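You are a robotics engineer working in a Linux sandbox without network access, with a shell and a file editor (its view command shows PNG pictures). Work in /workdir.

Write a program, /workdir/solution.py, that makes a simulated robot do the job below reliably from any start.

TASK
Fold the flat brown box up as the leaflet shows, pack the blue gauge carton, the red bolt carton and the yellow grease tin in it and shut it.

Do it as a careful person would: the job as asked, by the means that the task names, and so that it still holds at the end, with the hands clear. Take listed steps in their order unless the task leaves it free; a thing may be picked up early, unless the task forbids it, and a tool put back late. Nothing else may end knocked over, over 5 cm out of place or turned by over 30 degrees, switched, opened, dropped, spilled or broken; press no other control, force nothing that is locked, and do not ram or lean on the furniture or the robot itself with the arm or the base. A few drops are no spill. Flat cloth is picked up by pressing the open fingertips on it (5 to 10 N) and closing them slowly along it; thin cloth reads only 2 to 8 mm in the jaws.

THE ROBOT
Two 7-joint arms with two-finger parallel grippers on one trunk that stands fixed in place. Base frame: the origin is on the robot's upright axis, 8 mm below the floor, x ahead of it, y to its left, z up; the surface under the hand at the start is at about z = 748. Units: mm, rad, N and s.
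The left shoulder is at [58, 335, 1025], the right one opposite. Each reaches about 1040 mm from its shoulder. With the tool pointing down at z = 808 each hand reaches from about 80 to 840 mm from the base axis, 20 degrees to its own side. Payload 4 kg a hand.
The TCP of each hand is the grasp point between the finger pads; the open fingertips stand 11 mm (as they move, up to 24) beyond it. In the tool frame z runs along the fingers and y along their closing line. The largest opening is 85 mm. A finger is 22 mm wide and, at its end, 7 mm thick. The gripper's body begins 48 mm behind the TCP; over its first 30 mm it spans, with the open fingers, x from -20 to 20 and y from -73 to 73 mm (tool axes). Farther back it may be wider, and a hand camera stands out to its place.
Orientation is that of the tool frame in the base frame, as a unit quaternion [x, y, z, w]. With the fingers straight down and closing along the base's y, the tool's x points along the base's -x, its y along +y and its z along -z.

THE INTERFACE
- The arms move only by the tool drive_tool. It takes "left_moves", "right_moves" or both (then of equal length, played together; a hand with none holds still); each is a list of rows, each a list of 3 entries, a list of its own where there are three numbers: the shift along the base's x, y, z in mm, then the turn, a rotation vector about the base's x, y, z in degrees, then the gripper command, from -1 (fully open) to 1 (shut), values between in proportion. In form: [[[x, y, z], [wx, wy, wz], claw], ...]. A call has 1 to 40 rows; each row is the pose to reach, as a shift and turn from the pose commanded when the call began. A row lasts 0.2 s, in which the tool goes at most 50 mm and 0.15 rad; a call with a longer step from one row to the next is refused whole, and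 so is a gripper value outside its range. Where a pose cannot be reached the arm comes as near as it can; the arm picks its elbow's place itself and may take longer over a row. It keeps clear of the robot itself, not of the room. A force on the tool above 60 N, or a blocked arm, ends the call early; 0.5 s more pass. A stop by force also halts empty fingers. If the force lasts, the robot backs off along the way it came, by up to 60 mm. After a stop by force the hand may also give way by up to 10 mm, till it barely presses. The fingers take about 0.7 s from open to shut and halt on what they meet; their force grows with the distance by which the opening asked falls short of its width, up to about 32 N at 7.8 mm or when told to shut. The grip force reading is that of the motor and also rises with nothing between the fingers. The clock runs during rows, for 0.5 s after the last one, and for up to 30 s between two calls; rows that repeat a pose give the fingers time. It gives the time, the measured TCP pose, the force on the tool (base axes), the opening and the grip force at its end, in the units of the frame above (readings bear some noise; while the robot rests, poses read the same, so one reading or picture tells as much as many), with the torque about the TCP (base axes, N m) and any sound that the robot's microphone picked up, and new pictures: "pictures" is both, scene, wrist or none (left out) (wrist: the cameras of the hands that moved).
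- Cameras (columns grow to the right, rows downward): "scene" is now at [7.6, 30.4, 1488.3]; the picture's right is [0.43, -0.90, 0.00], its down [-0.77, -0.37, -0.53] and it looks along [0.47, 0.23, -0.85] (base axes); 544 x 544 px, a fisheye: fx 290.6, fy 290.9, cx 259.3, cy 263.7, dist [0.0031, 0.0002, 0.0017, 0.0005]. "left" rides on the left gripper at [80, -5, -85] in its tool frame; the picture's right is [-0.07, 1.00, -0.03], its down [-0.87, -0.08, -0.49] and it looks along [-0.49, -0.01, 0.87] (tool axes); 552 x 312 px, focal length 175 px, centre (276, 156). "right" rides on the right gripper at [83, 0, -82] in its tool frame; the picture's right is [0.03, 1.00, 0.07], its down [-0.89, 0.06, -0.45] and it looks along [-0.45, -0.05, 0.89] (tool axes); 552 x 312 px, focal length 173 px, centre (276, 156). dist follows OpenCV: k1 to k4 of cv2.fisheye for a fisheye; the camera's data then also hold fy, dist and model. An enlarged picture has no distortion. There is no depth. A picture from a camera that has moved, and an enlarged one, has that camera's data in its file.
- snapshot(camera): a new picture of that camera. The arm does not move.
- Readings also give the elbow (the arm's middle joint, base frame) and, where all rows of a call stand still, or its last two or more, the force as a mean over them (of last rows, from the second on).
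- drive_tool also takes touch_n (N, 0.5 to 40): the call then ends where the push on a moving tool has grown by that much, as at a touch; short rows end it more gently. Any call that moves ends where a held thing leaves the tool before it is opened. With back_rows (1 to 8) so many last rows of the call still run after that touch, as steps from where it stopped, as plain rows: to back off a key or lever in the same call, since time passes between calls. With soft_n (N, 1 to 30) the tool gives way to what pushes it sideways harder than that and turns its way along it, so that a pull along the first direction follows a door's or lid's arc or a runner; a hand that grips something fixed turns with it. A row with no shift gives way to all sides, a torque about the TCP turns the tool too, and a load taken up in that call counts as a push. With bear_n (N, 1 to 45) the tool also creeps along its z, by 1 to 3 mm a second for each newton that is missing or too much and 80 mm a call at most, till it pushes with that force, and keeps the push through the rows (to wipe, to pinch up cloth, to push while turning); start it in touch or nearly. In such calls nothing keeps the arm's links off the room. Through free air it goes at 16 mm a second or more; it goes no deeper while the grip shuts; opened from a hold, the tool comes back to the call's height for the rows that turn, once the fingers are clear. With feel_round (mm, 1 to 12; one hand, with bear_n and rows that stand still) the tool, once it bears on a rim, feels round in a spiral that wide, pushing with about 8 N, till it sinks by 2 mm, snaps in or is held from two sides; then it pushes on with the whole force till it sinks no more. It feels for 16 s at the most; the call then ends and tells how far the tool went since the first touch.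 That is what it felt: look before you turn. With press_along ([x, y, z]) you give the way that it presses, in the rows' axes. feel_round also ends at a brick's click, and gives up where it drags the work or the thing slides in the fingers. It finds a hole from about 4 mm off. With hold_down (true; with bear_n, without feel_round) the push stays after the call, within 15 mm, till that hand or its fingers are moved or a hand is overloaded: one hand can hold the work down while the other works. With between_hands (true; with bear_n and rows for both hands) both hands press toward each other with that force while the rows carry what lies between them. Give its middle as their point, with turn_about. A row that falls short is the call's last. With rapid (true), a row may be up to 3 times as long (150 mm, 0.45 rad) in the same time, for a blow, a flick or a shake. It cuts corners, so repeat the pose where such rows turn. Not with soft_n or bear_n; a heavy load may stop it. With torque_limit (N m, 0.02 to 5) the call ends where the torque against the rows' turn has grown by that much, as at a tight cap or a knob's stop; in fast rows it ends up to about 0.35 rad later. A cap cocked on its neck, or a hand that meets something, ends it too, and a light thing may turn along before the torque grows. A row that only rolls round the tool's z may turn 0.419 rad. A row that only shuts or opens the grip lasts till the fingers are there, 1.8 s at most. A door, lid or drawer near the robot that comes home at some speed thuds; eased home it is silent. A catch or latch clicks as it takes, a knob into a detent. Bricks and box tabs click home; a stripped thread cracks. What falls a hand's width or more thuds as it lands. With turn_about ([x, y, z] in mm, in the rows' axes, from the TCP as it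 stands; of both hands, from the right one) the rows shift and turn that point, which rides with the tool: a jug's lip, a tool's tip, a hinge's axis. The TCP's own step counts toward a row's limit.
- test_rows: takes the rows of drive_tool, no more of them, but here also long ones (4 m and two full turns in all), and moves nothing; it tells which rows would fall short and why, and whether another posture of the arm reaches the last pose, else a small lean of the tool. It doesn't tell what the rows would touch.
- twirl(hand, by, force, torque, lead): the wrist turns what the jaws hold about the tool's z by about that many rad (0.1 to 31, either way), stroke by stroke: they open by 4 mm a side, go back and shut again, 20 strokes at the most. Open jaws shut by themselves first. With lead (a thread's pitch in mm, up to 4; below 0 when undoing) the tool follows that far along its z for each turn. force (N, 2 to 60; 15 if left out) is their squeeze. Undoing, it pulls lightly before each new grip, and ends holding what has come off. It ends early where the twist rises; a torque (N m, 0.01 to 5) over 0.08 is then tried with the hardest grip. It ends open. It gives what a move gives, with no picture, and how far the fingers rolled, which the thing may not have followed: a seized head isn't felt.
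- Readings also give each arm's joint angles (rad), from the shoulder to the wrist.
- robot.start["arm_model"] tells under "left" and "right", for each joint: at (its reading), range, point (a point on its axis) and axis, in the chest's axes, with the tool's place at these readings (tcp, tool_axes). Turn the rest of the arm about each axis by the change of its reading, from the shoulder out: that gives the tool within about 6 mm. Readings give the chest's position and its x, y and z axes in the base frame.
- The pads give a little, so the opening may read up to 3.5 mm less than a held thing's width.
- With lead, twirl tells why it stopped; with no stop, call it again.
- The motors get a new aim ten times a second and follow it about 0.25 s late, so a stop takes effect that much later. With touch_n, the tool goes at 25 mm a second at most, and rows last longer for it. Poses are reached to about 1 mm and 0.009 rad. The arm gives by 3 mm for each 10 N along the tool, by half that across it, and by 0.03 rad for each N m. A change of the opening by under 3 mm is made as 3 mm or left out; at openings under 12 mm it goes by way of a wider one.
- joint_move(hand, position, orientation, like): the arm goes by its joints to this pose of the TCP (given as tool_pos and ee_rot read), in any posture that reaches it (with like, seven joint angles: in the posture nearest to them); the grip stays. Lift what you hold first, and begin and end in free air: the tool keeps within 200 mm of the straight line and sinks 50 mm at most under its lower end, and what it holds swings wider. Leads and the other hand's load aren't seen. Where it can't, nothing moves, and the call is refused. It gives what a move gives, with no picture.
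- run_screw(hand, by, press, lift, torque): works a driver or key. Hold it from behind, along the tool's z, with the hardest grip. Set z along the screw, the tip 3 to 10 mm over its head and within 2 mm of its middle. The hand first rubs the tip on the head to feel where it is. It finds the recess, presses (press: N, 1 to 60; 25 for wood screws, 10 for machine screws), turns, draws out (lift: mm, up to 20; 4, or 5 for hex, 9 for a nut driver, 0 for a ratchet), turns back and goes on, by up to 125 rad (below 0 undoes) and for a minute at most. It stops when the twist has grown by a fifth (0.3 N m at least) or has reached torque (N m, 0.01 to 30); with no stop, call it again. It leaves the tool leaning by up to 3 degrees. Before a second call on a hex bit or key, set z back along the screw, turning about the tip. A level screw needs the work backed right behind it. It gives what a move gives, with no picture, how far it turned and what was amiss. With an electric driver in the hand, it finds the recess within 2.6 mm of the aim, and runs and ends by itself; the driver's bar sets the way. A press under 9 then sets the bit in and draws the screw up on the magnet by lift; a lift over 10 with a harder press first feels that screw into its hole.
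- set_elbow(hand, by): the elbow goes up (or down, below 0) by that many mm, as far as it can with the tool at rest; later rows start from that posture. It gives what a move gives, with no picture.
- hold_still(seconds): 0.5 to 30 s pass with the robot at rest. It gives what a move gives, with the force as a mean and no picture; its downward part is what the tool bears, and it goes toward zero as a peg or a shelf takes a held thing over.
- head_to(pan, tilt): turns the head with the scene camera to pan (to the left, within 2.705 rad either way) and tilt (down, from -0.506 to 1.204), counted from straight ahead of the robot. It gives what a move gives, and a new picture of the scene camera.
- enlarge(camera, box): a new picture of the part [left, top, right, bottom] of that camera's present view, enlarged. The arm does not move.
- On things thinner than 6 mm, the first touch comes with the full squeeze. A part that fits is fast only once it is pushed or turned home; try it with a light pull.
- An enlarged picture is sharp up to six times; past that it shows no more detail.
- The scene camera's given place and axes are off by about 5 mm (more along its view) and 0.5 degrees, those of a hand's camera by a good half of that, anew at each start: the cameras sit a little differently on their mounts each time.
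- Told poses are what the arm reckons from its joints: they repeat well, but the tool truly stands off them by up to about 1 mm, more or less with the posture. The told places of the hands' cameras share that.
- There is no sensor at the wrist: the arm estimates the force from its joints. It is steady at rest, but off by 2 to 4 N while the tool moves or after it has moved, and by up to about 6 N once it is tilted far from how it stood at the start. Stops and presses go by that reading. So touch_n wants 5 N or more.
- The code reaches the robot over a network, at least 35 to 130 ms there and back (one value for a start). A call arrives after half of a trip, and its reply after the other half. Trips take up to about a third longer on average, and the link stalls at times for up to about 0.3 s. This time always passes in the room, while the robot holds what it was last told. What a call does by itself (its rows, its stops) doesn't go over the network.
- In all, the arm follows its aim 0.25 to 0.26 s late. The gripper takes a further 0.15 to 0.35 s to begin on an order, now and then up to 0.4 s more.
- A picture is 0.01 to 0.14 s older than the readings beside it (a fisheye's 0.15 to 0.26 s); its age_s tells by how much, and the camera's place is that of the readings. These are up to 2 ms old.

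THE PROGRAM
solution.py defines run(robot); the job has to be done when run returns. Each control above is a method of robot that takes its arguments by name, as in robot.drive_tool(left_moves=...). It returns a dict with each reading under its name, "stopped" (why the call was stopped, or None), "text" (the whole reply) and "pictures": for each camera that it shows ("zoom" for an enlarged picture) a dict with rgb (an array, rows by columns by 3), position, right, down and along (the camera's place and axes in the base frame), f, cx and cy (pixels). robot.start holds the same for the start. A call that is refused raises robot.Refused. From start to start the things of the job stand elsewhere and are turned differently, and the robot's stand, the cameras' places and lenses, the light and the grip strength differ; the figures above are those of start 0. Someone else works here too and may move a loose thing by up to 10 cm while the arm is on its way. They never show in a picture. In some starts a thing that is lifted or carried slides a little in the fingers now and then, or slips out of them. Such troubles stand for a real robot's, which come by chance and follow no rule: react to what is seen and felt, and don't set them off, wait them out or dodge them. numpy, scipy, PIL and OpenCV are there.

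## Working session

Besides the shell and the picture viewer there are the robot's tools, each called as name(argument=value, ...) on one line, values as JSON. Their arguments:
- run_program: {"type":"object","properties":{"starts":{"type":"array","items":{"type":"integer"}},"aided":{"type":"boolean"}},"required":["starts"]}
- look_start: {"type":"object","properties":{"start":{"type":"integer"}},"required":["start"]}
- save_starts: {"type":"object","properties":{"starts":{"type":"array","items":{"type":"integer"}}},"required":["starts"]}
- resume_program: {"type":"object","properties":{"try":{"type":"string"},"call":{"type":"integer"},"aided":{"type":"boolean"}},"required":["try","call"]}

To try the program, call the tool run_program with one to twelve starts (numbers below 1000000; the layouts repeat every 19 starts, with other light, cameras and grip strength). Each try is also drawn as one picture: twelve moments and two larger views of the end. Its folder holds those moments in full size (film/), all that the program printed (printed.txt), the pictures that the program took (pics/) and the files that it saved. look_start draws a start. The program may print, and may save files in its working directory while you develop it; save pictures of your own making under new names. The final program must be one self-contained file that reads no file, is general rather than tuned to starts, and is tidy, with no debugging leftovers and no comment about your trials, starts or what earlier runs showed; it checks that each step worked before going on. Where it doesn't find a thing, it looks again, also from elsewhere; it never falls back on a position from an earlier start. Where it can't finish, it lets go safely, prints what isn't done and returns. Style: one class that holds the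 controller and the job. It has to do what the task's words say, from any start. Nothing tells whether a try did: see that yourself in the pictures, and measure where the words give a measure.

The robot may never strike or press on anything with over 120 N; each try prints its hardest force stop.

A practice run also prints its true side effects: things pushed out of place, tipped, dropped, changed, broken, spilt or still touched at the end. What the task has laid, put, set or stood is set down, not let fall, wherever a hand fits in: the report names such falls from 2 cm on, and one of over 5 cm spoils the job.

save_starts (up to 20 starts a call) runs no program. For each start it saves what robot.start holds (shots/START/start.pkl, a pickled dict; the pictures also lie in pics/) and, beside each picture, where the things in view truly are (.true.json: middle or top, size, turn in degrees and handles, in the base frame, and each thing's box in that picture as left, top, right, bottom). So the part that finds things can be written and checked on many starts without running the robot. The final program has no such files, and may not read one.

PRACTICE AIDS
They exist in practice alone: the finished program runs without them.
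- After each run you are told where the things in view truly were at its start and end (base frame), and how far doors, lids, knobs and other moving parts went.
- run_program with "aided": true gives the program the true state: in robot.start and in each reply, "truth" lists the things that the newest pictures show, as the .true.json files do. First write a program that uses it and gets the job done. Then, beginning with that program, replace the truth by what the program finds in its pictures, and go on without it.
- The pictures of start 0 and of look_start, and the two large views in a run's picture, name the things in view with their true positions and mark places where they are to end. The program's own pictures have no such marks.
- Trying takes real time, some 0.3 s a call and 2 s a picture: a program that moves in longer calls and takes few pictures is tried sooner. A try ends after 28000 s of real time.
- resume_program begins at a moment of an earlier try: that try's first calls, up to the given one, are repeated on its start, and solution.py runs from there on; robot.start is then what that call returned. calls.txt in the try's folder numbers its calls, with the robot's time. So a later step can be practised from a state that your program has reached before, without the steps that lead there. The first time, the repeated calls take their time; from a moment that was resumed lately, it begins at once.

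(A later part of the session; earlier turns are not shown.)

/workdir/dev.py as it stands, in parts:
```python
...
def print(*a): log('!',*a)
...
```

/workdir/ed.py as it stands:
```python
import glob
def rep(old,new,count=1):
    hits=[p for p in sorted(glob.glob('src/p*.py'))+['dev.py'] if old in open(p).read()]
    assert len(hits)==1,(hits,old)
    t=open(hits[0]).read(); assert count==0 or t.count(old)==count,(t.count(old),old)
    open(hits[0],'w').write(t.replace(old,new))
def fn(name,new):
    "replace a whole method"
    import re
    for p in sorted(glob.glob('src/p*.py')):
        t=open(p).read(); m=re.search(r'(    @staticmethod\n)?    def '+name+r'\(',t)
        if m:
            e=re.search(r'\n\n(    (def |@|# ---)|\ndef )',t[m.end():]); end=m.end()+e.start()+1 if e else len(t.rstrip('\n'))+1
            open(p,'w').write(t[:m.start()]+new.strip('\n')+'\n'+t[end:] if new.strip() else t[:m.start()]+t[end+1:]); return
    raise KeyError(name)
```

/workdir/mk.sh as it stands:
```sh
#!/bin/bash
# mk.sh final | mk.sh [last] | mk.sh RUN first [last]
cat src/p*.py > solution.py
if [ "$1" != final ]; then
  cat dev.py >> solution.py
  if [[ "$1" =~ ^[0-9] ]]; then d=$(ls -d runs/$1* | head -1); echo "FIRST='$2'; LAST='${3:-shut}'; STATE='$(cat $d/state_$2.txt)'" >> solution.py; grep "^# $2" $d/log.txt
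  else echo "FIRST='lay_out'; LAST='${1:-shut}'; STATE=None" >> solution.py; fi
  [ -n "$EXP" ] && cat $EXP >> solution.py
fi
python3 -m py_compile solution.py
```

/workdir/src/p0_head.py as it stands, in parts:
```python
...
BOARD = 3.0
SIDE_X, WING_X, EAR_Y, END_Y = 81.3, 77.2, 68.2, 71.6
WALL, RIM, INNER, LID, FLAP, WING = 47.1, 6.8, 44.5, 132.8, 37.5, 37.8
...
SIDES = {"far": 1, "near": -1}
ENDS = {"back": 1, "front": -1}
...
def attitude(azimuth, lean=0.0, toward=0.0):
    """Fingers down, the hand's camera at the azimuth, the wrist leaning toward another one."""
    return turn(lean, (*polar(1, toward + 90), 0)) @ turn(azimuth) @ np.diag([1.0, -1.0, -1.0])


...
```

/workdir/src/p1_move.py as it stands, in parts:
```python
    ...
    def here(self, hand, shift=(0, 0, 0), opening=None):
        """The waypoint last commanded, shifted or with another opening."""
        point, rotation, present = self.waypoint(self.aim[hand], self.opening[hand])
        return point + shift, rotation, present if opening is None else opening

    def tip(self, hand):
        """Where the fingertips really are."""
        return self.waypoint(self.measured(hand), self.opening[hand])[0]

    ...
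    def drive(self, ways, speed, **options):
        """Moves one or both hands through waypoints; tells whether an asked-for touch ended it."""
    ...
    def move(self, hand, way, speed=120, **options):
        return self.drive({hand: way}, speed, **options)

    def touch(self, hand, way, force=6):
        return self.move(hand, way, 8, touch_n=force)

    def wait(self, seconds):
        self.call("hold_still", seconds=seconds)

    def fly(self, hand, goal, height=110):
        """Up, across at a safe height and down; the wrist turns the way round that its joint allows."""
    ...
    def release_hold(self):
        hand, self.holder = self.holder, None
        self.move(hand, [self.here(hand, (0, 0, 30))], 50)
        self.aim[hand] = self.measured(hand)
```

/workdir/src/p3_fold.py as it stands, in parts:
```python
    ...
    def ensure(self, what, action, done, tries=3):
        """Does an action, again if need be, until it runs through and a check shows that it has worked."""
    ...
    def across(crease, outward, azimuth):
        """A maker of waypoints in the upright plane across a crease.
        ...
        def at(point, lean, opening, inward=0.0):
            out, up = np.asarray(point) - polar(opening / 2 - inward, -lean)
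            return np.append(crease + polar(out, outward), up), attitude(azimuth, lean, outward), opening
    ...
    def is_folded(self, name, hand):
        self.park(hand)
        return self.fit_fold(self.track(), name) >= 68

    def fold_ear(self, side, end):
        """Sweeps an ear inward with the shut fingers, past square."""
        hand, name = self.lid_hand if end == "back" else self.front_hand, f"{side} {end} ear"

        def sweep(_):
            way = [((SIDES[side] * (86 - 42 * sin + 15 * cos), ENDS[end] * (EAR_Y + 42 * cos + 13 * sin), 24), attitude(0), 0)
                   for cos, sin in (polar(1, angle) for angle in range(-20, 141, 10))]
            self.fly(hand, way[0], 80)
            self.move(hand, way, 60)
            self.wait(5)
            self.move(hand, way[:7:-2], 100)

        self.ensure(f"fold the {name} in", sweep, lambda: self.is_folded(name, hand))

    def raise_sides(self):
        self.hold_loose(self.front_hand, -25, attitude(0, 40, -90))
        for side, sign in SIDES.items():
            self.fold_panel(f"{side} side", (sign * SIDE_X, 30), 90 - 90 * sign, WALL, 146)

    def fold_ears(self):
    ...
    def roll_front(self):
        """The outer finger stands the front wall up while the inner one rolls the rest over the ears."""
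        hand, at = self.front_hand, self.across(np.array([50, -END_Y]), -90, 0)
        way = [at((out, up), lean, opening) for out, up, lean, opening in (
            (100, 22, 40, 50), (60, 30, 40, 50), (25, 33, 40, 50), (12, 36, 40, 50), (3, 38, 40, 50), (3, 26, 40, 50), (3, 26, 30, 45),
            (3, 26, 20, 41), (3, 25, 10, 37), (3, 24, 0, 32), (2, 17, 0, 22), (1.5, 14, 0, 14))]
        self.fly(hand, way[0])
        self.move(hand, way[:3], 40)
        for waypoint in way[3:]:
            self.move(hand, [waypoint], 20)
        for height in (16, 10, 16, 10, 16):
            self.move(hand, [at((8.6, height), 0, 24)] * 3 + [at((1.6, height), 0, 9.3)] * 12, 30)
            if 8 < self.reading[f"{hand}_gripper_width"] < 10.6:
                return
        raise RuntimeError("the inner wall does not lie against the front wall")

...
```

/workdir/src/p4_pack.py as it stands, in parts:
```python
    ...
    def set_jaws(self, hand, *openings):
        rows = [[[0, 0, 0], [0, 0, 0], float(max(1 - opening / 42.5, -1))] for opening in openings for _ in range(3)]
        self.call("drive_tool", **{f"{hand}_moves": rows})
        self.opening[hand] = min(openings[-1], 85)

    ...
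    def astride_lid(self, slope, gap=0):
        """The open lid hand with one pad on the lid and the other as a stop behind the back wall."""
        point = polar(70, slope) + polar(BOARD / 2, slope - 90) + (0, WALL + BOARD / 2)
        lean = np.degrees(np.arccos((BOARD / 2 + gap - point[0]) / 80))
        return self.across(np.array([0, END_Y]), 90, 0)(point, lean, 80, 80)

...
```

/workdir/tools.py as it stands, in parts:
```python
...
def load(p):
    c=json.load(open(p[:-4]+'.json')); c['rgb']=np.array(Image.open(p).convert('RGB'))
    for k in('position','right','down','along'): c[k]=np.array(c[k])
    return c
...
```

```bash
cd /workdir && cat > e1.py <<'EOF'
from ed import *
fn('fold_ear','''
    def fold_ear(self, side, end):
        """Sweeps an ear inward with the shut fingers, past square; low down, so that its side stays as it is."""
        hand, name = self.lid_hand if end == "back" else self.front_hand, f"{side} {end} ear"
        rotation = attitude(0, 4, 90 - 90 * SIDES[side])

        def sweep(_):
            way = [((SIDES[side] * (84 - 42 * sin + 15 * cos), ENDS[end] * (EAR_Y + 42 * cos + 13 * sin), 11), rotation, 0)
                   for cos, sin in (polar(1, angle) for angle in range(-20, 141, 10))]
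            self.fly(hand, way[0], 80)
            caught = self.move(hand, way, 25, touch_n=14)
            if caught:
                self.move(hand, [self.here(hand, (SIDES[side] * 8, ENDS[end] * 8, 0))], 50)
                raise RuntimeError("the ear catches")
            self.wait(5)
            self.move(hand, way[:7:-2], 100)

        self.ensure(f"fold the {name} in", sweep, lambda: self.is_folded(name, hand))
''')
rep('''        for height in (16, 10, 16, 10, 16):
            self.move(hand, [at((8.6, height), 0, 24)] * 3 + [at((1.6, height), 0, 9.3)] * 12, 30)
            if 8 < self.reading[f"{hand}_gripper_width"] < 10.6:
                return
''','''        for count, height in enumerate((16, 9) * 5):
            opening = max(9.3 - 2 * count, 0)
            self.move(hand, [at((8.6, height), 0, 24)] * 3 + [at((opening / 2 - 3, height), 0, opening)] * 12, 30)
            if 8 < self.reading[f"{hand}_gripper_width"] < 10.2:
                return
''')
EOF
python3 e1.py; grep -n "roll_front\|lock_front" runs/060_start3*/log.txt | tail -30 | cut -c1-170; grep -n "roll_front\|lock_front" runs/060_start4*/log.txt | tail -24 | cut -c1-170;  grep -n "roll_front\|lock_front" runs/060_start6*/log.txt | tail -14 | cut -c1-170
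```

```text
252:  192 roll_front r [50.2,-76.8,49.5] F [1,-1,-2] [-7,5,34] w 49.9    
253:  193 roll_front r [49.7,-64.2,52.6] F [1,1,-2] [-7,5,35] w 50.5    
254:  194 roll_front r [49.7,-55.0,54.0] F [1,-1,-3] [-6,5,34] w 49.9    
255:  195 roll_front r [50.5,-55.3,41.8] F [1,-1,-3] [-6,5,34] w 49.9  I=102  
256:  196 roll_front r [50.5,-55.1,37.4] F [1,-1,-3] [-6,4,33] w 45.3  box=[501,-5,735],-2,0  
257:  197 roll_front r [49.7,-55.0,33.2] F [1,0,-2] [-6,4,34] w 41.2    
258:  198 roll_front r [50.0,-56.3,28.5] F [0,0,-1] [-6,4,34] w 37.2    
259:  199 roll_front r [50.5,-58.5,24.3] F [0,-1,-1] [-6,4,34] w 31.9    
260:  200 roll_front r [50.6,-63.2,19.0] F [0,-1,4] [-6,4,34] w 21.1  I=87 box=[501,-6,735],-2,0  
261:  201 roll_front r [51.0,-66.5,18.3] F [-2,-1,8] [-6,4,33] w 14.9  F=90 T=74 I=97  
262:  202 roll_front r [50.2,-67.5,14.9] F [0,2,0] [-5,4,33] w 13.9  F=89 T=72 I=100  
263:  203 roll_front r [50.4,-68.3,10.3] F [1,2,1] [-5,3,33] w 12.7  F=90 T=70 I=105  
264:  204 roll_front r [50.4,-68.8,16.2] F [0,-3,1] [-5,3,35] w 12.4    
265:  205 roll_front r [50.2,-68.9,9.6] F [1,-1,-1] [-5,3,35] w 12.1  I=106 box=[502,-6,735],-3,0  
266:  206 roll_front r [50.3,-69.3,15.4] F [-1,-3,-1] [-5,3,34] w 11.5  box=[502,-7,735],-3,0  
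285:  219 roll_front r [49.6,-77.1,48.9] F [2,0,0] [-8,9,34] w 49.9    
286:  220 roll_front r [49.7,-63.7,51.8] F [1,-1,0] [-8,9,35] w 49.9    
287:  221 roll_front r [49.7,-54.8,54.3] F [1,-2,-2] [-8,9,34] w 49.9    
288:  222 roll_front r [50.1,-55.0,41.9] F [0,0,-2] [-8,9,35] w 49.9    
289:  223 roll_front r [49.7,-55.0,37.3] F [1,0,-1] [-7,8,34] w 45.0    
290:  224 roll_front r [50.6,-54.6,32.7] F [0,0,-1] [-7,7,34] w 40.9    
291:  225 roll_front r [50.4,-55.0,28.4] F [1,1,0] [-7,7,34] w 37.2    
292:  226 roll_front r [50.1,-58.1,24.2] F [0,0,-2] [-7,7,34] w 31.9    
293:  227 roll_front r [49.6,-62.2,16.3] F [0,-1,0] [-7,8,34] w 21.7    
294:  228 roll_front r [50.5,-66.2,14.7] F [1,-3,0] [-7,8,34] w 13.9    
295:  229 roll_front r [49.8,-67.6,15.8] F [0,0,-2] [-7,7,34] w 10.8  I=108  
296:  230 roll_front r [49.4,-67.6,9.9] F [0,3,-1] [-7,7,34] w 10.8    
297:  231 roll_front r [50.0,-67.8,15.5] F [3,1,0] [-7,7,34] w 10.8    
298:  232 roll_front r [49.9,-67.9,9.7] F [0,1,0] [-6,7,34] w 10.8    
299:  233 roll_front r [49.7,-67.8,15.7] F [0,0,0] [-6,7,34] w 10.8    
185:  145 roll_front r [50.4,-68.6,15.6] F [4,0,-2] [-4,1,35] w 9.7  T=71  
188:  148 lock_front l [-60.7,-68.0,65.3] F [0,0,0] [1,-1,-1] w 0.0    
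189:  149 lock_front l [-59.7,-67.1,52.6] F [0,0,2] [1,-1,-2] w 0.0   STOP 
190:  150 lock_front l [-59.7,-68.0,51.9] F [-3,2,11] [2,-2,-2] w 0.0  T=72 B=-1  
191:  151 lock_front l [-59.6,-68.1,51.8] F [-4,2,16] [3,-2,-2] w 0.0  I=108  
192:  152 lock_front l [-59.6,-68.4,51.7] F [-5,3,21] [3,-2,-2] w 0.0    
193:  153 lock_front l [-59.4,-68.7,51.5] F [-7,4,26] [4,-2,-2] w 0.0  box=[511,-59,733],-11,1  
194:  154 lock_front l [-60.1,69.4,89.8] F [-2,-1,-1] [1,-1,-2] w 0.0  T=73 B=0 box=[511,-59,732],-11,0  
213:  166 roll_front r [48.8,-76.8,48.2] F [1,1,-2] [-9,4,34] w 50.4  T=76 I=103 box=[513,-61,732],-11,0  
214:  167 roll_front r [49.4,-64.0,51.5] F [1,2,-2] [-9,4,34] w 50.4    
215:  168 roll_front r [49.2,-55.2,53.9] F [2,3,-2] [-8,3,34] w 50.4    
216:  169 roll_front r [49.4,-54.6,41.9] F [2,2,-1] [-8,3,34] w 50.4    
217:  170 roll_front r [49.6,-54.7,37.1] F [2,1,0] [-8,3,34] w 45.6    
218:  171 roll_front r [49.6,-54.9,32.7] F [0,1,-2] [-7,3,33] w 41.6    
219:  172 roll_front r [49.4,-56.2,27.4] F [2,-2,-2] [-7,3,34] w 37.6  Ls=89 Rs=89  
220:  173 roll_front r [49.8,-59.1,24.0] F [0,-2,0] [-7,2,33] w 32.5  I=102  
221:  174 roll_front r [50.0,-63.7,18.2] F [0,-3,2] [-7,3,33] w 22.0  T=78  
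222:  175 roll_front r [50.2,-67.7,15.1] F [1,-2,2] [-7,3,33] w 14.4  I=101 box=[514,-61,732],-11,0  
223:  176 roll_front r [49.2,-69.9,15.3] F [0,0,-1] [-6,2,33] w 10.1  box=[514,-62,732],-11,0  
226:  179 lock_front l [-59.4,-67.0,65.5] F [-2,0,0] [1,0,-2] w 0.0    
227:  180 lock_front l [-59.7,-66.6,51.5] F [-2,0,3] [1,-1,-2] w 0.0  T=80 I=100 STOP 
228:! TXT 181 lock_front heard: click,click
229:  181 lock_front l [-59.6,-67.1,50.9] F [-4,1,12] [1,-1,-2] w 0.0  box=[515,-60,732],-11,0  
230:  182 lock_front l [-61.1,69.1,90.2] F [-2,-3,0] [0,0,-1] w 0.0  box=[515,-59,732],-11,0  
213:  165 roll_front r [49.0,-54.8,32.4] F [0,-3,1] [-6,4,34] w 41.6  Ls=84 Rs=84 LFe=90 RFe=90 F=87 T=50 I=64  
214:  166 roll_front r [49.3,-56.5,28.9] F [0,-4,2] [-6,5,34] w 37.3  Ls=85 Rs=85 LFe=91 RFe=91 F=88 T=52 I=73  
215:  167 roll_front r [49.5,-58.6,25.4] F [-1,-3,4] [-6,4,34] w 32.3  Ls=86 Rs=86 LFe=92 RFe=92 F=89 T=58 I=78  
216:! TXT 168 roll_front stopped in row 3 (right hand): the held thing left the tool; the commanded pose is now the measured one
217:  168 roll_front r [50.2,-63.5,20.7] F [0,-2,0] [-6,4,34] w 22.1  Ls=88 Rs=88 F=90 T=69 I=86 STOP 
218:  169 roll_front r [50.8,-67.6,20.1] F [-3,-5,12] [-6,4,34] w 13.9  LFe=90 RFe=90 T=73 I=97  
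219:  170 roll_front r [50.4,-68.8,15.7] F [3,-2,0] [-5,4,34] w 12.5  F=89 T=70 I=104 box=[484,-33,749],-3,0  
220:! TXT 171 roll_front stopped in row 12 (right hand): the held thing left the tool; the commanded pose is now the measured one
221:  172 roll_front r [49.6,-70.1,10.0] F [0,-3,0] [-5,3,34] w 9.9  F=90 T=75 box=[485,-33,749],-3,0  
224:  175 lock_front l [-59.3,-67.0,65.6] F [-1,-2,-1] [1,0,0] w 0.0    
225:! TXT 176 lock_front heard: click,click
226:  176 lock_front l [-59.6,-67.3,52.1] F [-1,0,-2] [1,0,0] w 0.0  T=81 I=100 box=[485,-31,749],-3,0 STOP 
227:  177 lock_front l [-59.5,-67.7,51.2] F [-3,0,8] [1,-1,0] w 0.0    
228:  178 lock_front l [-60.4,70.7,89.6] F [-2,0,-2] [1,0,0] w 0.0    
```

```bash
cd /workdir && cat > e2.py <<'EOF'
from ed import *
fn('lock_front','''
    def lock_front(self):
        """The lid hand presses the tabs home, while the front hand pinches the double wall and eases off in turns."""
        hand, rotation = self.lid_hand, attitude(90, 24, 120)
        self.release_hold()
        self.fly(hand, ((-60, 70, 90), rotation, 0), 90)
        self.move(hand, [((-60, -67, 66), rotation, 0)])
        self.touch(hand, [((-60, -67, 44), rotation, 0)])
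        self.move(hand, [self.here(hand, (0, 0, -6))], 10)
        for opening in (16, 8) * 4:
            if self.sounds.count("click") >= 2:
                break
            self.move(hand, [self.here(hand, (0, 0, -2))], 10)
            self.set_jaws(self.front_hand, *[opening] * 3)
        self.move(hand, [((-60, -67, 66), rotation, 0), ((-60, 70, 90), rotation, 0)])
''')
fn('tuck_flap','''
    def tuck_flap(self):
        """The front hand bends the flap in behind the front wall while the lid comes down."""
        hand, helper = self.lid_hand, self.front_hand
        front = self.across(np.array([0, -END_Y]), -90, 0)

        def on_flap(slope, flap, radius):
            y, z = polar(LID, slope) + polar(radius, slope + flap) + polar(BOARD / 2, slope + flap - 90)
            give = flap / 9  # of the arm and the back wall
            return front((-(2 * END_Y + give + y), z + WALL + BOARD / 2), 45, 34, 41)

        self.move(helper, [front((-3, 58), 45, 22, 22), front((35, 70), 45, 22, 29), front((35, 100), 45, 34, 41)], 60)
        self.move(hand, [self.astride_lid(153, 1), self.astride_lid(159)], 25)
        self.move(helper, [on_flap(159, flap, 28) for flap in (25, 40, 55, 70, 85, 98)], 25)
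        for asked, *finger in ((165, 163, 101, 28), (169, 165, 101, 25), (171, 166, 100, 22), (173, 168, 96, 18)):
            self.drive({hand: [self.astride_lid(asked)], helper: [on_flap(*finger)]}, 25)
        entered = self.tip(hand)[2] < self.here(hand)[0][2] + 7
        self.move(helper, [front((60, 90), 45, 34, 41)], 80)
        if entered:
            self.move(hand, [self.astride_lid(177, 2)] + [self.astride_lid(182, 3)] * 10, 15)
        self.move(hand, [self.astride_lid(175, 6), self.astride_lid(160, 10)], 30)
        if not entered:
            raise RuntimeError("the flap stands on the front wall")
''')
EOF
python3 e2.py; sed -n '/^# shut/,$p' runs/060_start12*/log.txt | grep -v "fit \|fly" | cut -c1-190 | head -70
```

```text
# shut call 328 t 833.4
  331 swing_lid r [-0.5,-74.4,41.6] F [-3,1,1] [-1,0,0] w 22.4   STOP 
* 332 track [-0.5,0.1,-0.2] 0.0
  333 swing_lid r [0.2,-73.9,40.8] F [-3,0,10] [-1,0,-1] w 23.2    
  335 swing_lid l [0.4,77.9,128.0] F [1,0,1] [-3,0,9] w 0.0  B=86 Lid=5  
  336 swing_lid l [-0.1,45.4,63.1] F [0,-2,1] [-4,-1,8] w 78.8  LBe=90 RBe=90 T=81 B=90 Lid=56  
  337 tuck_flap r [-0.4,-119.0,87.8] F [-4,0,-2] [-1,-2,1] w 22.4  box=[540,15,751],-4,0  
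  338 tuck_flap l [0.2,40.3,53.3] F [0,-2,2] [-4,0,-2] w 78.8  Lid=68  
  339 tuck_flap r [0.5,-70.2,56.6] F [-3,-2,1] [0,3,-1] w 22.4  LBe=89 RBe=89 B=85 Lid=76 Fl=86 box=[541,18,751],-4,0  
  340 tuck_flap l [1.2,41.7,50.3] F [-2,5,4] [-3,-5,7] w 81.6  B=86 Lid=77 Fl=87 box=[542,19,751],-4,0  
  341 tuck_flap l [2.3,41.5,50.3] F [-2,6,8] [-2,-5,8] w 82.0  F=89 T=82 I=97 Fl=88 box=[543,18,751],-4,0  
  342 tuck_flap l [2.6,41.0,50.2] F [-3,6,10] [-1,-4,6] w 82.4  T=83 I=96  
  343 tuck_flap l [2.9,40.1,50.6] F [-2,5,14] [-1,-4,5] w 82.4  Lid=78 box=[543,17,751],-4,0  
! TXT 344 tuck_flap stopped in row 4 (left hand): the held thing left the tool; the commanded pose is now the measured one
  345 tuck_flap r [-0.4,-144.7,77.6] F [-2,0,-1] [0,0,2] w 22.4  B=87 Lid=86 Fl=48 box=[541,15,751],-4,0  
  346 tuck_flap l [1.5,38.1,37.9] F [-1,0,7] [-2,0,-1] w 80.0  LBe=91 RBe=91 B=91 Fl=27 box=[542,17,751],-4,0  
  347 tuck_flap l [0.1,44.3,62.4] F [0,-1,0] [-2,0,-1] w 79.2  LBe=89 RBe=89 B=86 Lid=76 Fl=37 box=[541,14,751],-4,0  
* also [52]
* 352 fold lid 50 50.4
* 353 track [-1.0,1.4,-0.2] 0.0
* 353 fold lid 49 50.4
! shut the lid: not yet done
  355 swing_lid r [0.0,-72.9,40.0] F [-4,1,1] [0,-1,1] w 22.4   STOP 
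* 356 track [-1.5,0.4,-0.2] 0.0
  357 swing_lid r [0.9,-71.9,38.6] F [-5,0,8] [0,-1,0] w 23.2  F=90 box=[541,13,751],-4,0  
  359 swing_lid l [-0.4,77.5,128.0] F [-1,-2,1] [-4,1,8] w 0.0  B=53 Lid=52  
  360 swing_lid l [-0.4,44.6,62.9] F [1,-1,1] [-2,0,0] w 80.4  LBe=89 RBe=89 F=89 T=84 B=82 Lid=64 Lw=92 box=[542,6,751],-4,0  
  361 tuck_flap r [-0.0,-120.0,86.9] F [-5,0,-1] [0,0,1] w 22.4  Lid=63 Rw=92  
  362 tuck_flap l [-0.2,39.9,53.0] F [1,0,2] [-5,0,-1] w 80.4  B=85 Lid=73 box=[542,8,751],-4,0  
  363 tuck_flap r [0.2,-70.9,56.4] F [-4,-3,2] [0,3,0] w 22.4  Lid=77 Fl=87 box=[543,14,751],-4,0  
  364 tuck_flap l [1.4,41.2,50.5] F [0,4,5] [-5,-4,8] w 81.2  B=86 Lid=78 Fl=88 box=[544,16,751],-4,0  
  365 tuck_flap l [2.3,41.0,50.4] F [-1,5,8] [-5,-4,8] w 80.8  I=95 box=[545,16,751],-5,0  
  366 tuck_flap l [2.5,40.4,50.1] F [-2,6,11] [-5,-4,8] w 82.0    
  367 tuck_flap l [2.9,39.9,50.1] F [-1,7,13] [-4,-3,6] w 82.4  T=85 I=94 box=[545,15,751],-5,0  
! TXT 368 tuck_flap stopped in row 3 (left hand): the held thing left the tool; the commanded pose is now the measured one
  369 tuck_flap r [-0.0,-144.4,77.3] F [-3,3,-2] [1,1,1] w 22.4  B=87 Lid=85 Fl=49 box=[542,13,751],-5,0  
  370 tuck_flap l [1.2,37.9,38.3] F [0,-1,7] [-3,3,-2] w 80.4  LBe=91 RBe=91 B=91 Lid=86 Fl=27 box=[544,15,751],-5,0  
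  371 tuck_flap l [-0.2,44.8,62.9] F [-2,-1,1] [-3,2,-2] w 79.2  LBe=89 RBe=89 B=86 Lid=75 Fl=38 box=[542,13,751],-4,0  
* also [52]
* 375 fold lid 50 51.3
* 376 track [-0.8,1.1,-0.2] -0.3
* 376 fold lid 50 51.3
! shut the lid: not yet done
  378 swing_lid r [0.2,-72.9,40.9] F [-3,1,3] [-1,-1,0] w 22.8  box=[542,13,751],-4,0 STOP 
* 379 track [-0.3,0.6,-0.2] -0.3
  380 swing_lid r [-0.0,-73.2,40.0] F [-3,1,11] [-1,-1,0] w 23.6  box=[543,13,751],-4,0  
  382 swing_lid l [-1.1,77.0,128.1] F [1,0,2] [-2,1,12] w 0.0  B=53 Lid=53  
  383 swing_lid l [-0.1,45.1,63.7] F [2,-1,3] [-3,0,11] w 80.4  LBe=90 RBe=90 F=90 B=90 Lid=57 Lw=91  
  384 tuck_flap r [0.1,-119.9,87.5] F [-4,1,-2] [1,-1,0] w 22.4  LBe=89 RBe=89 F=89 B=82 Lid=64 Rw=91 box=[542,5,751],-5,0  
  385 tuck_flap l [-0.0,40.0,52.8] F [1,-1,1] [-4,1,-2] w 79.2  B=85 Lid=73 box=[542,6,751],-5,0  
  386 tuck_flap r [0.2,-71.0,55.7] F [-2,-3,1] [0,2,0] w 22.4  B=86 Lid=77 Fl=87 box=[543,14,751],-5,0  
  387 tuck_flap l [0.7,41.4,50.3] F [-1,4,5] [-3,-5,7] w 80.0  Lid=78 Fl=88 box=[544,15,751],-4,0  
  388 tuck_flap l [1.4,40.4,50.1] F [-1,6,9] [-3,-5,6] w 82.0  box=[545,15,751],-5,0  
  389 tuck_flap l [1.5,40.0,49.9] F [-3,7,12] [-3,-5,6] w 82.4    
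  390 tuck_flap l [2.2,39.7,49.8] F [-3,7,15] [-4,-4,4] w 82.4  T=86 box=[545,14,751],-5,0  
! TXT 391 tuck_flap stopped in row 3 (left hand): the held thing left the tool; the commanded pose is now the measured one
  392 tuck_flap r [0.2,-145.2,77.2] F [-2,3,0] [0,-1,2] w 22.4  B=87 Lid=86 Fl=49 box=[543,11,751],-5,0  
  393 tuck_flap l [1.4,37.6,37.7] F [0,-2,7] [-2,3,0] w 80.8  LBe=90 RBe=90 I=93 B=90 Lid=87 Fl=26 box=[545,12,751],-5,0  
  394 tuck_flap l [0.1,44.6,63.1] F [0,-1,0] [-2,3,0] w 79.6  LBe=89 RBe=89 B=85 Lid=75 Fl=38 box=[544,11,751],-4,0  
* also [58]
* 399 fold lid 44 51.8
* 400 track [-1.0,1.6,-0.2] -0.7
* 400 fold lid 44 51.8
! shut the lid: not yet done
! Gave up: could not shut the lid. Not done: shut the lid.
# end 400 999.3 Ls=89 LFe=90 LBe=86 T=86 I=93 B=51 Lid=52 Lw=91 Rw=91 Fl=39 box=[544,11,751],-4,0 Rs=89 RFe=90 RBe=89 F=89
```

```bash
cd /workdir && grep -n "give = " src/p4_pack.py && grep -n "for opening in (16, 8)" src/p3_fold.py && ./mk.sh 060_start12 shut; ls -d runs/060*
```

```text
204:            give = flap / 9  # of the arm and the back wall
257:        for opening in (16, 8) * 4:
# shut call 328 t 833.4
runs/060_start12
runs/060_start13
runs/060_start17
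runs/060_start3
runs/060_start4
runs/060_start6
runs/060_start7
runs/060_start9
```

resume_program(try="060_start12", call=328, aided=true)

```text
start 12: the program ran to its end; ended at 889 s after 23 calls; force stops 0; side effects: none; picture: runs/062_start12/film.png
truly, at the start (base frame, mm): flat brown box middle [574.0, 53.0, 751.0], turned 10.0 degrees; blue gauge carton middle [617.0, -181.0, 760.0], turned 149.0 degrees; flat brown box inside top [574.0, 55.0, 752.0], turned 10.0 degrees; red bolt carton middle [721.0, 139.0, 759.0], turned 22.0 degrees; yellow grease tin middle [725.0, -75.0, 760.0], turned 170.0 degrees; flat brown box left lid wing middle [448.0, 222.0, 751.0], turned to 0.0 degrees (shut 90.0, open 0.0); flat brown box lid middle [542.0, 235.0, 751.0], turned to -0.0 degrees (shut 90.0, open 0.0); flat brown box lid flap middle [527.0, 319.0, 751.0], turned to 0.0 degrees (shut 90.0, open 0.0); flat brown box left back ear middle [454.0, 128.0, 751.0], turned to 0.0 degrees (shut 90.0, open 0.0); flat brown box back wall middle [558.0, 147.0, 751.0], turned to -0.0 degrees (shut 90.0, open 0.0); flat brown box right lid wing middle [635.0, 255.0, 751.0], turned to 0.0 degrees (shut 90.0, open 0.0); flat brown box right back ear middle [661.0, 164.0, 751.0], turned to 0.0 degrees (shut 90.0, open 0.0); flat brown box left side middle [471.0, 35.0, 751.0], turned to -0.0 degrees (shut 90.0, open 0.0); flat brown box left front ear middle [488.0, -61.0, 751.0], turned to -0.0 degrees (shut 90.0, open 0.0); flat brown box right side middle [678.0, 71.0, 751.0], turned to -0.0 degrees (shut 90.0, open 0.0); flat brown box inner wall middle [600.0, -94.0, 751.0], turned to 0.0 degrees (shut 90.0, open 0.0)
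truly, at the end (base frame, mm): flat brown box middle [539.0, 18.0, 751.0], turned -5.0 degrees; blue gauge carton middle [508.0, 36.0, 763.0], turned 85.0 degrees; flat brown box inside top [539.0, 19.0, 752.0], turned -5.0 degrees; red bolt carton middle [576.0, 39.0, 762.0], turned -5.0 degrees; yellow grease tin middle [569.0, -8.0, 763.0], turned 61.0 degrees; steel knurled nut middle [554.0, -473.0, 887.0], turned -115.0 degrees; lantern handle middle [536.0, -512.0, 896.0], turned -115.0 degrees; lantern hood middle [536.0, -512.0, 851.0], turned -115.0 degrees; steel knurled nut middle [518.0, -551.0, 887.0], turned -115.0 degrees; orange lantern middle [515.0, -502.0, 823.0], turned -115.0 degrees; red tray middle [637.0, -333.0, 765.0], turned -114.0 degrees; yellow towel middle [543.0, 583.0, 774.0], its own corners [[567.0, 591.0, 752.0], [617.0, 642.0, 766.0], [600.0, 642.0, 808.0], [497.0, 435.0, 758.0]], 23% lying open; flat brown box left back ear middle [490.0, 90.0, 775.0], turned to 89.4 degrees (shut 90.0, open 0.0); flat brown box back wall middle [545.0, 90.0, 775.0], turned to 87.4 degrees (shut 90.0, open 0.0); flat brown box wall top middle [533.0, -51.0, 799.0], turned to 80.7 degrees (shut 90.0, open 0.0); flat brown box left front ear middle [481.0, -46.0, 775.0], turned to 89.6 degrees (shut 90.0, open 0.0)
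truly, parts that move: flat brown box left lid wing turns from 90 (shut) to 0 (open) degrees: 0 at the start, 0 to 155.8 on the way, 92.6 at the end; flat brown box lid turns from 90 (shut) to 0 (open) degrees: -0 at the start, -0.3 to 94 on the way, 94 at the end; flat brown box lid flap turns from 90 (shut) to 0 (open) degrees: 0 at the start, -1.7 to 96.1 on the way, 85.7 at the end; flat brown box left back ear turns from 90 (shut) to 0 (open) degrees: 0 at the start, -6.4 to 140.3 on the way, 89.4 at the end; flat brown box back wall turns from 90 (shut) to 0 (open) degrees: -0 at the start, -0.2 to 90.5 on the way, 87.4 at the end; flat brown box right lid wing turns from 90 (shut) to 0 (open) degrees: 0 at the start, 0 to 155.5 on the way, 92.4 at the end; flat brown box right back ear turns from 90 (shut) to 0 (open) degrees: 0 at the start, -6 to 141 on the way, 89.4 at the end; flat brown box left side turns from 90 (shut) to 0 (open) degrees: -0 at the start, -0 to 137.6 on the way, 89.4 at the end
```

```bash
cd /workdir && grep -v "fit \|fly" runs/062_start12*/log.txt | cut -c1-170 | tail -18; ./mk.sh 060_start3 fold_ears fold_front
```

```text
  335 swing_lid l [-0.1,45.2,62.7] F [0,0,1] [-5,-1,9] w 80.8  LBe=90 RBe=90 T=81 B=90 Lid=56 Fl=45  
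  336 tuck_flap r [0.1,-123.6,83.2] F [-4,3,-3] [0,-1,2] w 34.0  Lid=55 box=[540,14,751],-4,0  
  337 tuck_flap l [0.4,39.9,53.5] F [1,1,2] [-4,3,-3] w 81.2  Lid=67  
  338 tuck_flap r [0.5,-67.5,51.6] F [0,-3,1] [1,4,-1] w 34.4  LBe=89 RBe=89 B=86 Lid=77 Fl=96 box=[541,18,751],-4,0  
  339 tuck_flap l [1.6,40.9,50.1] F [-1,3,3] [-2,-1,2] w 81.6  Lid=81 Fl=92 box=[542,18,751],-5,0  
  340 tuck_flap l [1.9,40.9,46.7] F [0,3,4] [-2,-2,3] w 81.6  F=89 Lid=82  
  341 tuck_flap l [1.3,40.5,45.7] F [1,3,6] [-2,-2,3] w 80.4  box=[541,18,751],-5,0  
! TXT 342 tuck_flap stopped in row 1 (left hand): the held thing left the tool; the commanded pose is now the measured one
  342 tuck_flap l [2.4,41.7,46.7] F [-1,0,0] [-3,1,1] w 80.8  Lid=83 box=[542,19,751],-5,0 STOP 
  343 tuck_flap r [1.0,-148.2,74.5] F [-3,2,-2] [-1,-2,1] w 34.0  Lid=82  
  344 tuck_flap l [-0.1,38.6,32.8] F [0,-1,1] [-3,3,-1] w 80.8  B=87 Lid=94 Rw=92 Fl=86 box=[539,17,751],-5,0  
  345 tuck_flap l [-0.4,44.7,62.1] F [1,-2,-1] [-3,3,-2] w 80.4  F=90 box=[539,18,751],-5,0  
* also [96]
* 350 fold lid 104 None
* 351 track [-0.5,0.6,-0.2] 0.1
* 351 fold lid 94 None
! The box is folded,packed and shut.
# end 351 886.6 Ls=89 Rs=89 LFe=90 RFe=90 LBe=89 RBe=89 F=90 T=81 I=98 B=87 Fl=86 box=[539,18,751],-5,0 Lid=94 Lw=93 Rw=92
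# fold_ears call 81 t 231.5
```

resume_program(try="060_start3", call=81, aided=true)

```text
start 3: the program ran to its end; ended at 462 s after 79 calls; force stops 0; side effects: none; picture: runs/063_start3/film.png
truly, at the start (base frame, mm): flat brown box middle [504.0, 65.0, 735.0], turned 28.0 degrees; blue gauge carton middle [746.0, 10.0, 744.0], turned -27.0 degrees; flat brown box inside top [503.0, 66.0, 737.0], turned 28.0 degrees; red bolt carton middle [697.0, 110.0, 743.0], turned 8.0 degrees; yellow grease tin middle [788.0, 279.0, 744.0], turned -175.0 degrees; flat brown box right lid wing middle [500.0, 276.0, 735.0], turned to 0.0 degrees (shut 90.0, open 0.0); flat brown box inner wall middle [573.0, -67.0, 735.0], turned to 0.0 degrees (shut 90.0, open 0.0); flat brown box left front ear middle [457.0, -70.0, 735.0], turned to -0.0 degrees (shut 90.0, open 0.0); flat brown box wall top middle [561.0, -43.0, 735.0], turned to 0.0 degrees (shut 90.0, open 0.0); flat brown box front wall middle [548.0, -19.0, 735.0], turned to -0.0 degrees (shut 90.0, open 0.0); yellow towel middle [387.0, 508.0, 758.0], its own corners [[408.0, 522.0, 736.0], [446.0, 582.0, 751.0], [430.0, 578.0, 792.0], [375.0, 354.0, 742.0]], 23% lying open; flat brown box right back ear middle [553.0, 198.0, 735.0], turned to 0.0 degrees (shut 90.0, open 0.0); flat brown box lid flap middle [378.0, 304.0, 735.0], turned to 0.0 degrees (shut 90.0, open 0.0); flat brown box lid middle [418.0, 229.0, 735.0], turned to 0.0 degrees (shut 90.0, open 0.0); flat brown box left side middle [411.0, 16.0, 735.0], turned to 0.0 degrees (shut 90.0, open 0.0); flat brown box right front ear middle [642.0, 28.0, 735.0], turned to -0.0 degrees (shut 90.0, open 0.0)
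truly, at the end (base frame, mm): flat brown box middle [492.0, -15.0, 735.0], turned 0.0 degrees; blue gauge carton middle [746.0, 10.0, 744.0], turned -27.0 degrees; flat brown box inside top [492.0, -13.0, 737.0], turned 0.0 degrees; red bolt carton middle [697.0, 110.0, 743.0], turned 8.0 degrees; yellow grease tin middle [788.0, 279.0, 744.0], turned -175.0 degrees; yellow towel middle [387.0, 508.0, 758.0], its own corners [[408.0, 522.0, 736.0], [446.0, 582.0, 751.0], [430.0, 578.0, 792.0], [375.0, 354.0, 742.0]], 23% lying open; flat brown box lid flap middle [490.0, 256.0, 735.0], turned to 0.0 degrees (shut 90.0, open 0.0); flat brown box left lid wing middle [396.0, 173.0, 735.0], turned to 0.0 degrees (shut 90.0, open 0.0); flat brown box lid middle [490.0, 171.0, 735.0], turned to 0.1 degrees (shut 90.0, open 0.0); flat brown box wall top middle [492.0, -83.0, 783.0], turned to 80.0 degrees (shut 90.0, open 0.0); flat brown box left front ear middle [439.0, -83.0, 759.0], turned to 89.6 degrees (shut 90.0, open 0.0); flat brown box right lid wing middle [585.0, 174.0, 735.0], turned to 0.1 degrees (shut 90.0, open 0.0); flat brown box front wall middle [492.0, -86.0, 759.0], turned to 89.5 degrees (shut 90.0, open 0.0); flat brown box inner wall middle [492.0, -79.0, 760.0], turned to 99.0 degrees (shut 90.0, open 0.0); red tray middle [685.0, -330.0, 748.0], turned -128.0 degrees; flat brown box left back ear middle [435.0, 57.0, 759.0], turned to 82.6 degrees (shut 90.0, open 0.0)
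truly, parts that move: flat brown box right lid wing turns from 90 (shut) to 0 (open) degrees: 0 at the start, 0 to 0.1 on the way, 0.1 at the end; flat brown box inner wall turns from 90 (shut) to 0 (open) degrees: 0 at the start, 0 to 109.9 on the way, 99 at the end; flat brown box left front ear turns from 90 (shut) to 0 (open) degrees: -0 at the start, -6.4 to 142.3 on the way, 89.6 at the end; flat brown box wall top turns from 90 (shut) to 0 (open) degrees: 0 at the start, 0 to 98.2 on the way, 80 at the end; flat brown box front wall turns from 90 (shut) to 0 (open) degrees: -0 at the start, -0 to 90.7 on the way, 89.5 at the end; flat brown box right back ear turns from 90 (shut) to 0 (open) degrees: 0 at the start, -7.1 to 141 on the way, 82 at the end; flat brown box lid flap turns from 90 (shut) to 0 (open) degrees: 0 at the start, 0 to 0 on the way, 0 at the end; flat brown box lid turns from 90 (shut) to 0 (open) degrees: 0 at the start, 0 to 0.1 on the way, 0.1 at the end
```

```bash
cd /workdir && grep "sweep\|fold \|roll_front\|lock_front\|jaws\|^!" runs/063_start3*/log.txt | cut -c1-150 | awk 'NR<=18 || NR>26'
```

```text
  83 sweep l [45.2,44.3,12.2] F [0,2,1] [-2,-4,35] w 0.0  Rs=81 LBe=-1 RBe=141  
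  85 sweep l [55.1,100.1,11.4] F [0,-1,1] [-2,-4,35] w 0.0  Rs=80 RBe=82  
* 87 fold far back ear 80 82.0
  89 sweep l [-45.4,43.9,11.8] F [1,1,2] [-2,-4,34] w 0.0  Ls=80 LBe=142  
  91 sweep l [-55.2,99.6,12.0] F [0,0,0] [-1,-3,35] w 0.0  Ls=79 LBe=83  
* 93 fold near back ear 81 82.7
  102 sweep r [44.5,-44.1,11.4] F [0,-1,0] [-6,7,34] w 0.0  Rs=82 RFe=138 box=[490,-13,735],1,0  
  104 sweep r [54.6,-100.1,12.1] F [0,0,-1] [-6,7,34] w 0.0  Rs=80 RFe=80  
* 106 fold far front ear 81 80.3
  108 sweep r [-45.1,-44.5,11.4] F [0,-1,-1] [-5,6,33] w 0.0  Ls=80 LFe=142  
  110 sweep r [-55.0,-100.8,11.2] F [1,2,0] [-5,5,33] w 0.0  Ls=78 LFe=83  
* 112 fold near front ear 85 82.8
  133 roll_front r [49.8,-77.8,49.1] F [-1,-2,0] [-3,3,34] w 49.6  Ls=77 Rs=77 LFe=86 RFe=87 F=73 T=64 I=11  
  134 roll_front r [49.9,-64.4,52.1] F [2,-2,-1] [-3,4,34] w 49.9  LFe=93 RFe=94 F=79 T=63  
  135 roll_front r [49.9,-56.5,53.4] F [3,-3,-1] [-3,4,34] w 50.5  Ls=78 LFe=97 RFe=98 F=84 T=59  
  136 roll_front r [50.2,-54.6,44.3] F [2,-2,5] [-3,4,34] w 51.1  Ls=81 Rs=81 LFe=101 RFe=101 F=85 T=65 I=15  
! TXT 137 roll_front stopped in row 2 (right hand): the held thing left the tool; the commanded pose is now the measured one
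  137 roll_front r [50.0,-56.5,38.0] F [-1,-1,1] [-3,4,35] w 45.6  Ls=87 Rs=87 LFe=94 RFe=93 F=88 T=79 STOP 
  146 roll_front r [50.4,-65.8,9.2] F [0,4,2] [-2,2,34] w 17.1  T=77 I=92 box=[492,-15,735],0,0  
  147 roll_front r [50.0,-68.6,15.4] F [-1,0,1] [-2,2,34] w 11.5  Ls=88 Rs=88 F=90 T=70 I=107  
  148 roll_front r [50.2,-69.8,7.7] F [1,-2,0] [-2,2,34] w 9.3  I=110  
  151 lock_front l [-59.8,-67.3,65.8] F [0,0,0] [1,0,2] w 0.0    
  152 lock_front l [-59.5,-67.0,52.5] F [0,1,2] [0,0,1] w 0.0  T=71 I=109 STOP 
  153 lock_front l [-59.5,-67.7,51.6] F [-2,2,11] [1,-1,1] w 0.0    
  154 lock_front l [-59.4,-67.6,51.5] F [-3,3,13] [2,-1,2] w 0.0  T=72 I=108  
! TXT 155 set_jaws heard: click,click
  155 jaws 16 16.4 0.1
  156 lock_front l [-60.9,70.1,90.0] F [0,0,0] [0,-1,0] w 0.0  Ls=89 Rs=89 T=80 I=99 box=[492,-15,735],0,0  
  157 jaws 30 30.4 0.1
* 160 fold front wall 90 89.5
! The box is folded,packed and shut.
```

```bash
cd /workdir && cat kin.py | head -50; sed -n '/^# pack/,$p' runs/060_start17*/log.txt | grep -v "fit \|jaws" | cut -c1-190 | sed -n '28,48p'
```

```text
import pickle,numpy as np
from scipy.spatial.transform import Rotation as Rot
from lib import ori,rz
S=pickle.load(open('shots/5/start.pkl','rb'))
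def fk(h,q):
    m=S['arm_model'][h]; R=np.eye(3); t=np.array(S['chest position']); P=[];A=[]
    for i in range(7):
        a=np.array(m['axis'][i]);p=np.array(m['point'][i]); P.append(R@p+t);A.append(R@a)
        Q=Rot.from_rotvec(a*(q[i]-m['at'][i])).as_matrix(); t=t+R@(p-Q@p); R=R@Q
    return R@m['tcp']+t,R@np.array(m['tool_axes']).T,np.array(P),np.array(A)
if __name__=='__main__':
    np.set_printoptions(precision=2,suppress=True)
    for h in('left','right'):
        for q in([0,0,0,0,0,0,0],[0,.5,0,1.4,0,1.24,0],[0,.5,0,1.4,0,1.24,1],[.5,.5,0,1.4,0,1.24,0],[0,.5,.5,1.4,0,1.24,0]):
            p,R,P,A=fk(h,q); print(h,q,p,'x',R[:,0],'z',R[:,2],'elbow',P[3])
  265 pack_article r [203.9,3.2,29.6] F [2,-1,-1] [1,1,2] w 46.4 3.6   
  266 fly r [-32.6,13.8,62.1] F [1,0,-1] [1,0,2] w 46.4 2.7   [68,56,56,80,-37,71,-104]
  267 set_down r [-31.9,13.5,15.1] F [2,0,0] [1,0,2] w 46.4 2.6   
  268 set_down r [-31.6,14.0,8.2] F [2,0,4] [1,0,2] w 46.4 3.2   
  270 set_down r [-31.9,14.2,63.1] F [1,1,0] [1,0,2] w 53.2    
  271 fly r [-84.8,-338.2,224.2] F [1,0,-1] [0,0,1] w 53.2    [34,9,48,109,-7,63,16]
* 273 track [0.4,-1.4,0.1] -0.4
* 274 red [-2.0,1.1] [-1.1,-2.7] 0.8
* 274 yellow None
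* 275 red None
* 275 yellow None
* 276 red [-1.8,1.2] [-0.4,-2.8] 1.0
* 276 yellow None
  277 fly l [119.6,189.8,189.4] F [0,1,1] [2,0,0] w 85.1    [35,50,44,55,-33,84,-84]
  279 fly l [-143.0,396.5,234.1] F [2,-1,0] [1,0,1] w 85.1    [23,8,35,109,-6,63,14]
* 279 red [1.8,0.8] [-4.1,-4.9] 0.3
* 279 yellow None
  280 fly l [120.0,60.2,189.6] F [0,1,1] [0,1,1] w 85.1    [41,57,42,39,-34,91,-100]
  282 fly l [-142.6,396.3,233.8] F [2,-1,0] [1,0,1] w 85.1    [24,8,35,109,-6,63,14]
* 282 red [-2.8,1.3] [-11.4,-5.7] -1.4
* 282 yellow [1.3,-2.4] [-4.0,-5.0] 
```

```bash
cd /workdir && sed -n '/^# pack/,$p' runs/060_start17*/log.txt | grep -v "fit \|jaws" | cut -c1-260 | grep -A6 "grip yellow" | head -16; python3 -c "
import pickle,numpy as np
S=pickle.load(open('shots/5/start.pkl','rb'))
print(np.degrees(S['arm_model']['left']['range']).round())"; grep -h "^\* grip" runs/059*/log.txt runs/060*/log.txt | uniq | cut -c8-80
```

```text
* grip yellow grease tin ('left',[9.8,225.0,24.0,38.9])
! TXT 322 fly left hand out of reach,approached as far as the arm can: row 22 (row 22: joint 4,6 at its end (1 is at the shoulder); short by 14.0 mm and 0.087 rad)
  322 fly l [145.4,183.2,181.4] F [2,-1,1] [3,-2,1] w 85.1    [8,72,2,3,-23,116,114]
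! TXT 323 fly left hand out of reach,approached as far as the arm can: row 4 (row 4: joint 4,6 at its end (1 is at the shoulder); short by 9.0 mm and 0.017 rad)
  323 fly l [151.9,178.1,157.6] F [0,-2,1] [3,-2,1] w 85.1    [9,75,19,1,-40,116,117]
! pack the yellow grease tin: the left hand did not get to its place
! TXT 324 fly left hand out of reach,approached as far as the arm can: row 1 (row 1: joint 4,6 at its end (1 is at the shoulder); short by 30.0 mm and 0.0 rad)
--
* grip yellow grease tin ('left',[9.8,225.0,24.0,39.2])
! TXT 337 fly left hand out of reach,approached as far as the arm can: row 22 (row 22: joint 4,6 at its end (1 is at the shoulder); short by 14.0 mm and 0.087 rad)
  337 fly l [146.5,184.2,181.0] F [1,0,0] [2,0,1] w 85.1    [8,73,-27,2,6,116,113]
! TXT 338 fly left hand out of reach,approached as far as the arm can: row 4 (row 4: joint 4 at its end (1 is at the shoulder); short by 9.0 mm and 0.017 rad)
  338 fly l [153.1,178.3,158.7] F [0,-2,2] [1,0,1] w 85.1    [8,76,-40,1,18,114,117]
! pack the yellow grease tin: the left hand did not get to its place
! TXT 339 fly left hand out of reach,approached as far as the arm can: row 2 (row 2: joint 3,4,6 at its end (1 is at the shoulder); short by 18.0 mm and 0.122 rad)
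--
[[-175.  175.]
 [-126.  126.]
 [-175.  175.]
 [   2.  145.]
 [-175.  175.]
 [-117.  117.]
 [-175.  175.]]
blue gauge carton ('right',[6.6,79.0,17.0,46.6])
red bolt carton ('left',[5.2,15.1,10.0,36.3])
yellow grease tin ('right',[5.4,15.0,10.0,43.1])
blue gauge carton ('right',[4.8,52.2,10.0,38.2])
red bolt carton ('right',[4.6,84.8,10.0,34.3])
yellow grease tin ('left',[4.8,345.0,10.0,36.9])
blue gauge carton ('left',[10.3,359.8,17.0,67.9])
blue gauge carton ('left',[5.3,318.8,10.0,40.3])
red bolt carton ('right',[4.9,350.9,10.0,33.7])
yellow grease tin ('left',[6.1,345.0,17.0,37.1])
blue gauge carton ('right',[5.6,81.7,10.0,37.6])
red bolt carton ('left',[5.1,294.9,10.0,30.0])
yellow grease tin ('left',[5.3,330.0,10.0,41.4])
blue gauge carton ('right',[6.0,93.0,10.0,38.3])
red bolt carton ('right',[5.5,52.8,10.0,30.6])
blue gauge carton ('right',[4.5,345.4,10.0,43.2])
red bolt carton ('left',[5.4,18.2,10.0,32.7])
yellow grease tin ('right',[5.3,15.0,10.0,41.7])
blue gauge carton ('left',[10.3,359.8,17.0,68.1])
blue gauge carton ('left',[6.1,321.3,10.0,40.7])
red bolt carton ('right',[4.9,351.2,10.0,33.5])
red bolt carton ('right',[4.8,353.4,10.0,32.1])
yellow grease tin ('left',[6.1,345.0,17.0,39.7])
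blue gauge carton ('right',[5.4,48.4,10.0,41.8])
red bolt carton ('right',[5.4,334.8,10.0,35.3])
yellow grease tin ('left',[9.8,225.0,24.0,38.9])
yellow grease tin ('left',[9.8,225.0,24.0,39.2])
yellow grease tin ('left',[9.7,225.0,24.0,38.9])
yellow grease tin ('left',[9.8,225.0,24.0,39.0])
yellow grease tin ('left',[9.8,225.0,24.0,39.1])
yellow grease tin ('left',[9.7,225.0,24.0,39.1])
yellow grease tin ('left',[9.8,225.0,24.0,37.9])
yellow grease tin ('left',[9.7,225.0,24.0,39.1])
yellow grease tin ('left',[9.8,225.0,24.0,39.3])
blue gauge carton ('right',[4.0,47.2,10.0,40.6])
red bolt carton ('left',[10.2,347.6,17.0,57.0])
red bolt carton ('left',[8.6,306.9,10.0,33.2])
yellow grease tin ('right',[5.5,15.0,10.0,39.1])
blue gauge carton ('right',[4.8,334.5,10.0,43.6])
red bolt carton ('left',[5.7,270.8,10.0,30.1])
yellow grease tin ('right',[5.1,30.0,10.0,40.8])
blue gauge carton ('left',[5.3,4.0,10.0,43.6])
red bolt carton ('right',[5.6,96.9,10.0,30.2])
yellow grease tin ('left',[4.6,345.0,10.0,40.5])
blue gauge carton ('right',[5.4,24.0,10.0,40.2])
red bolt carton ('right',[5.5,46.4,10.0,31.3])
yellow grease tin ('left',[4.8,285.0,10.0,41.7])
```

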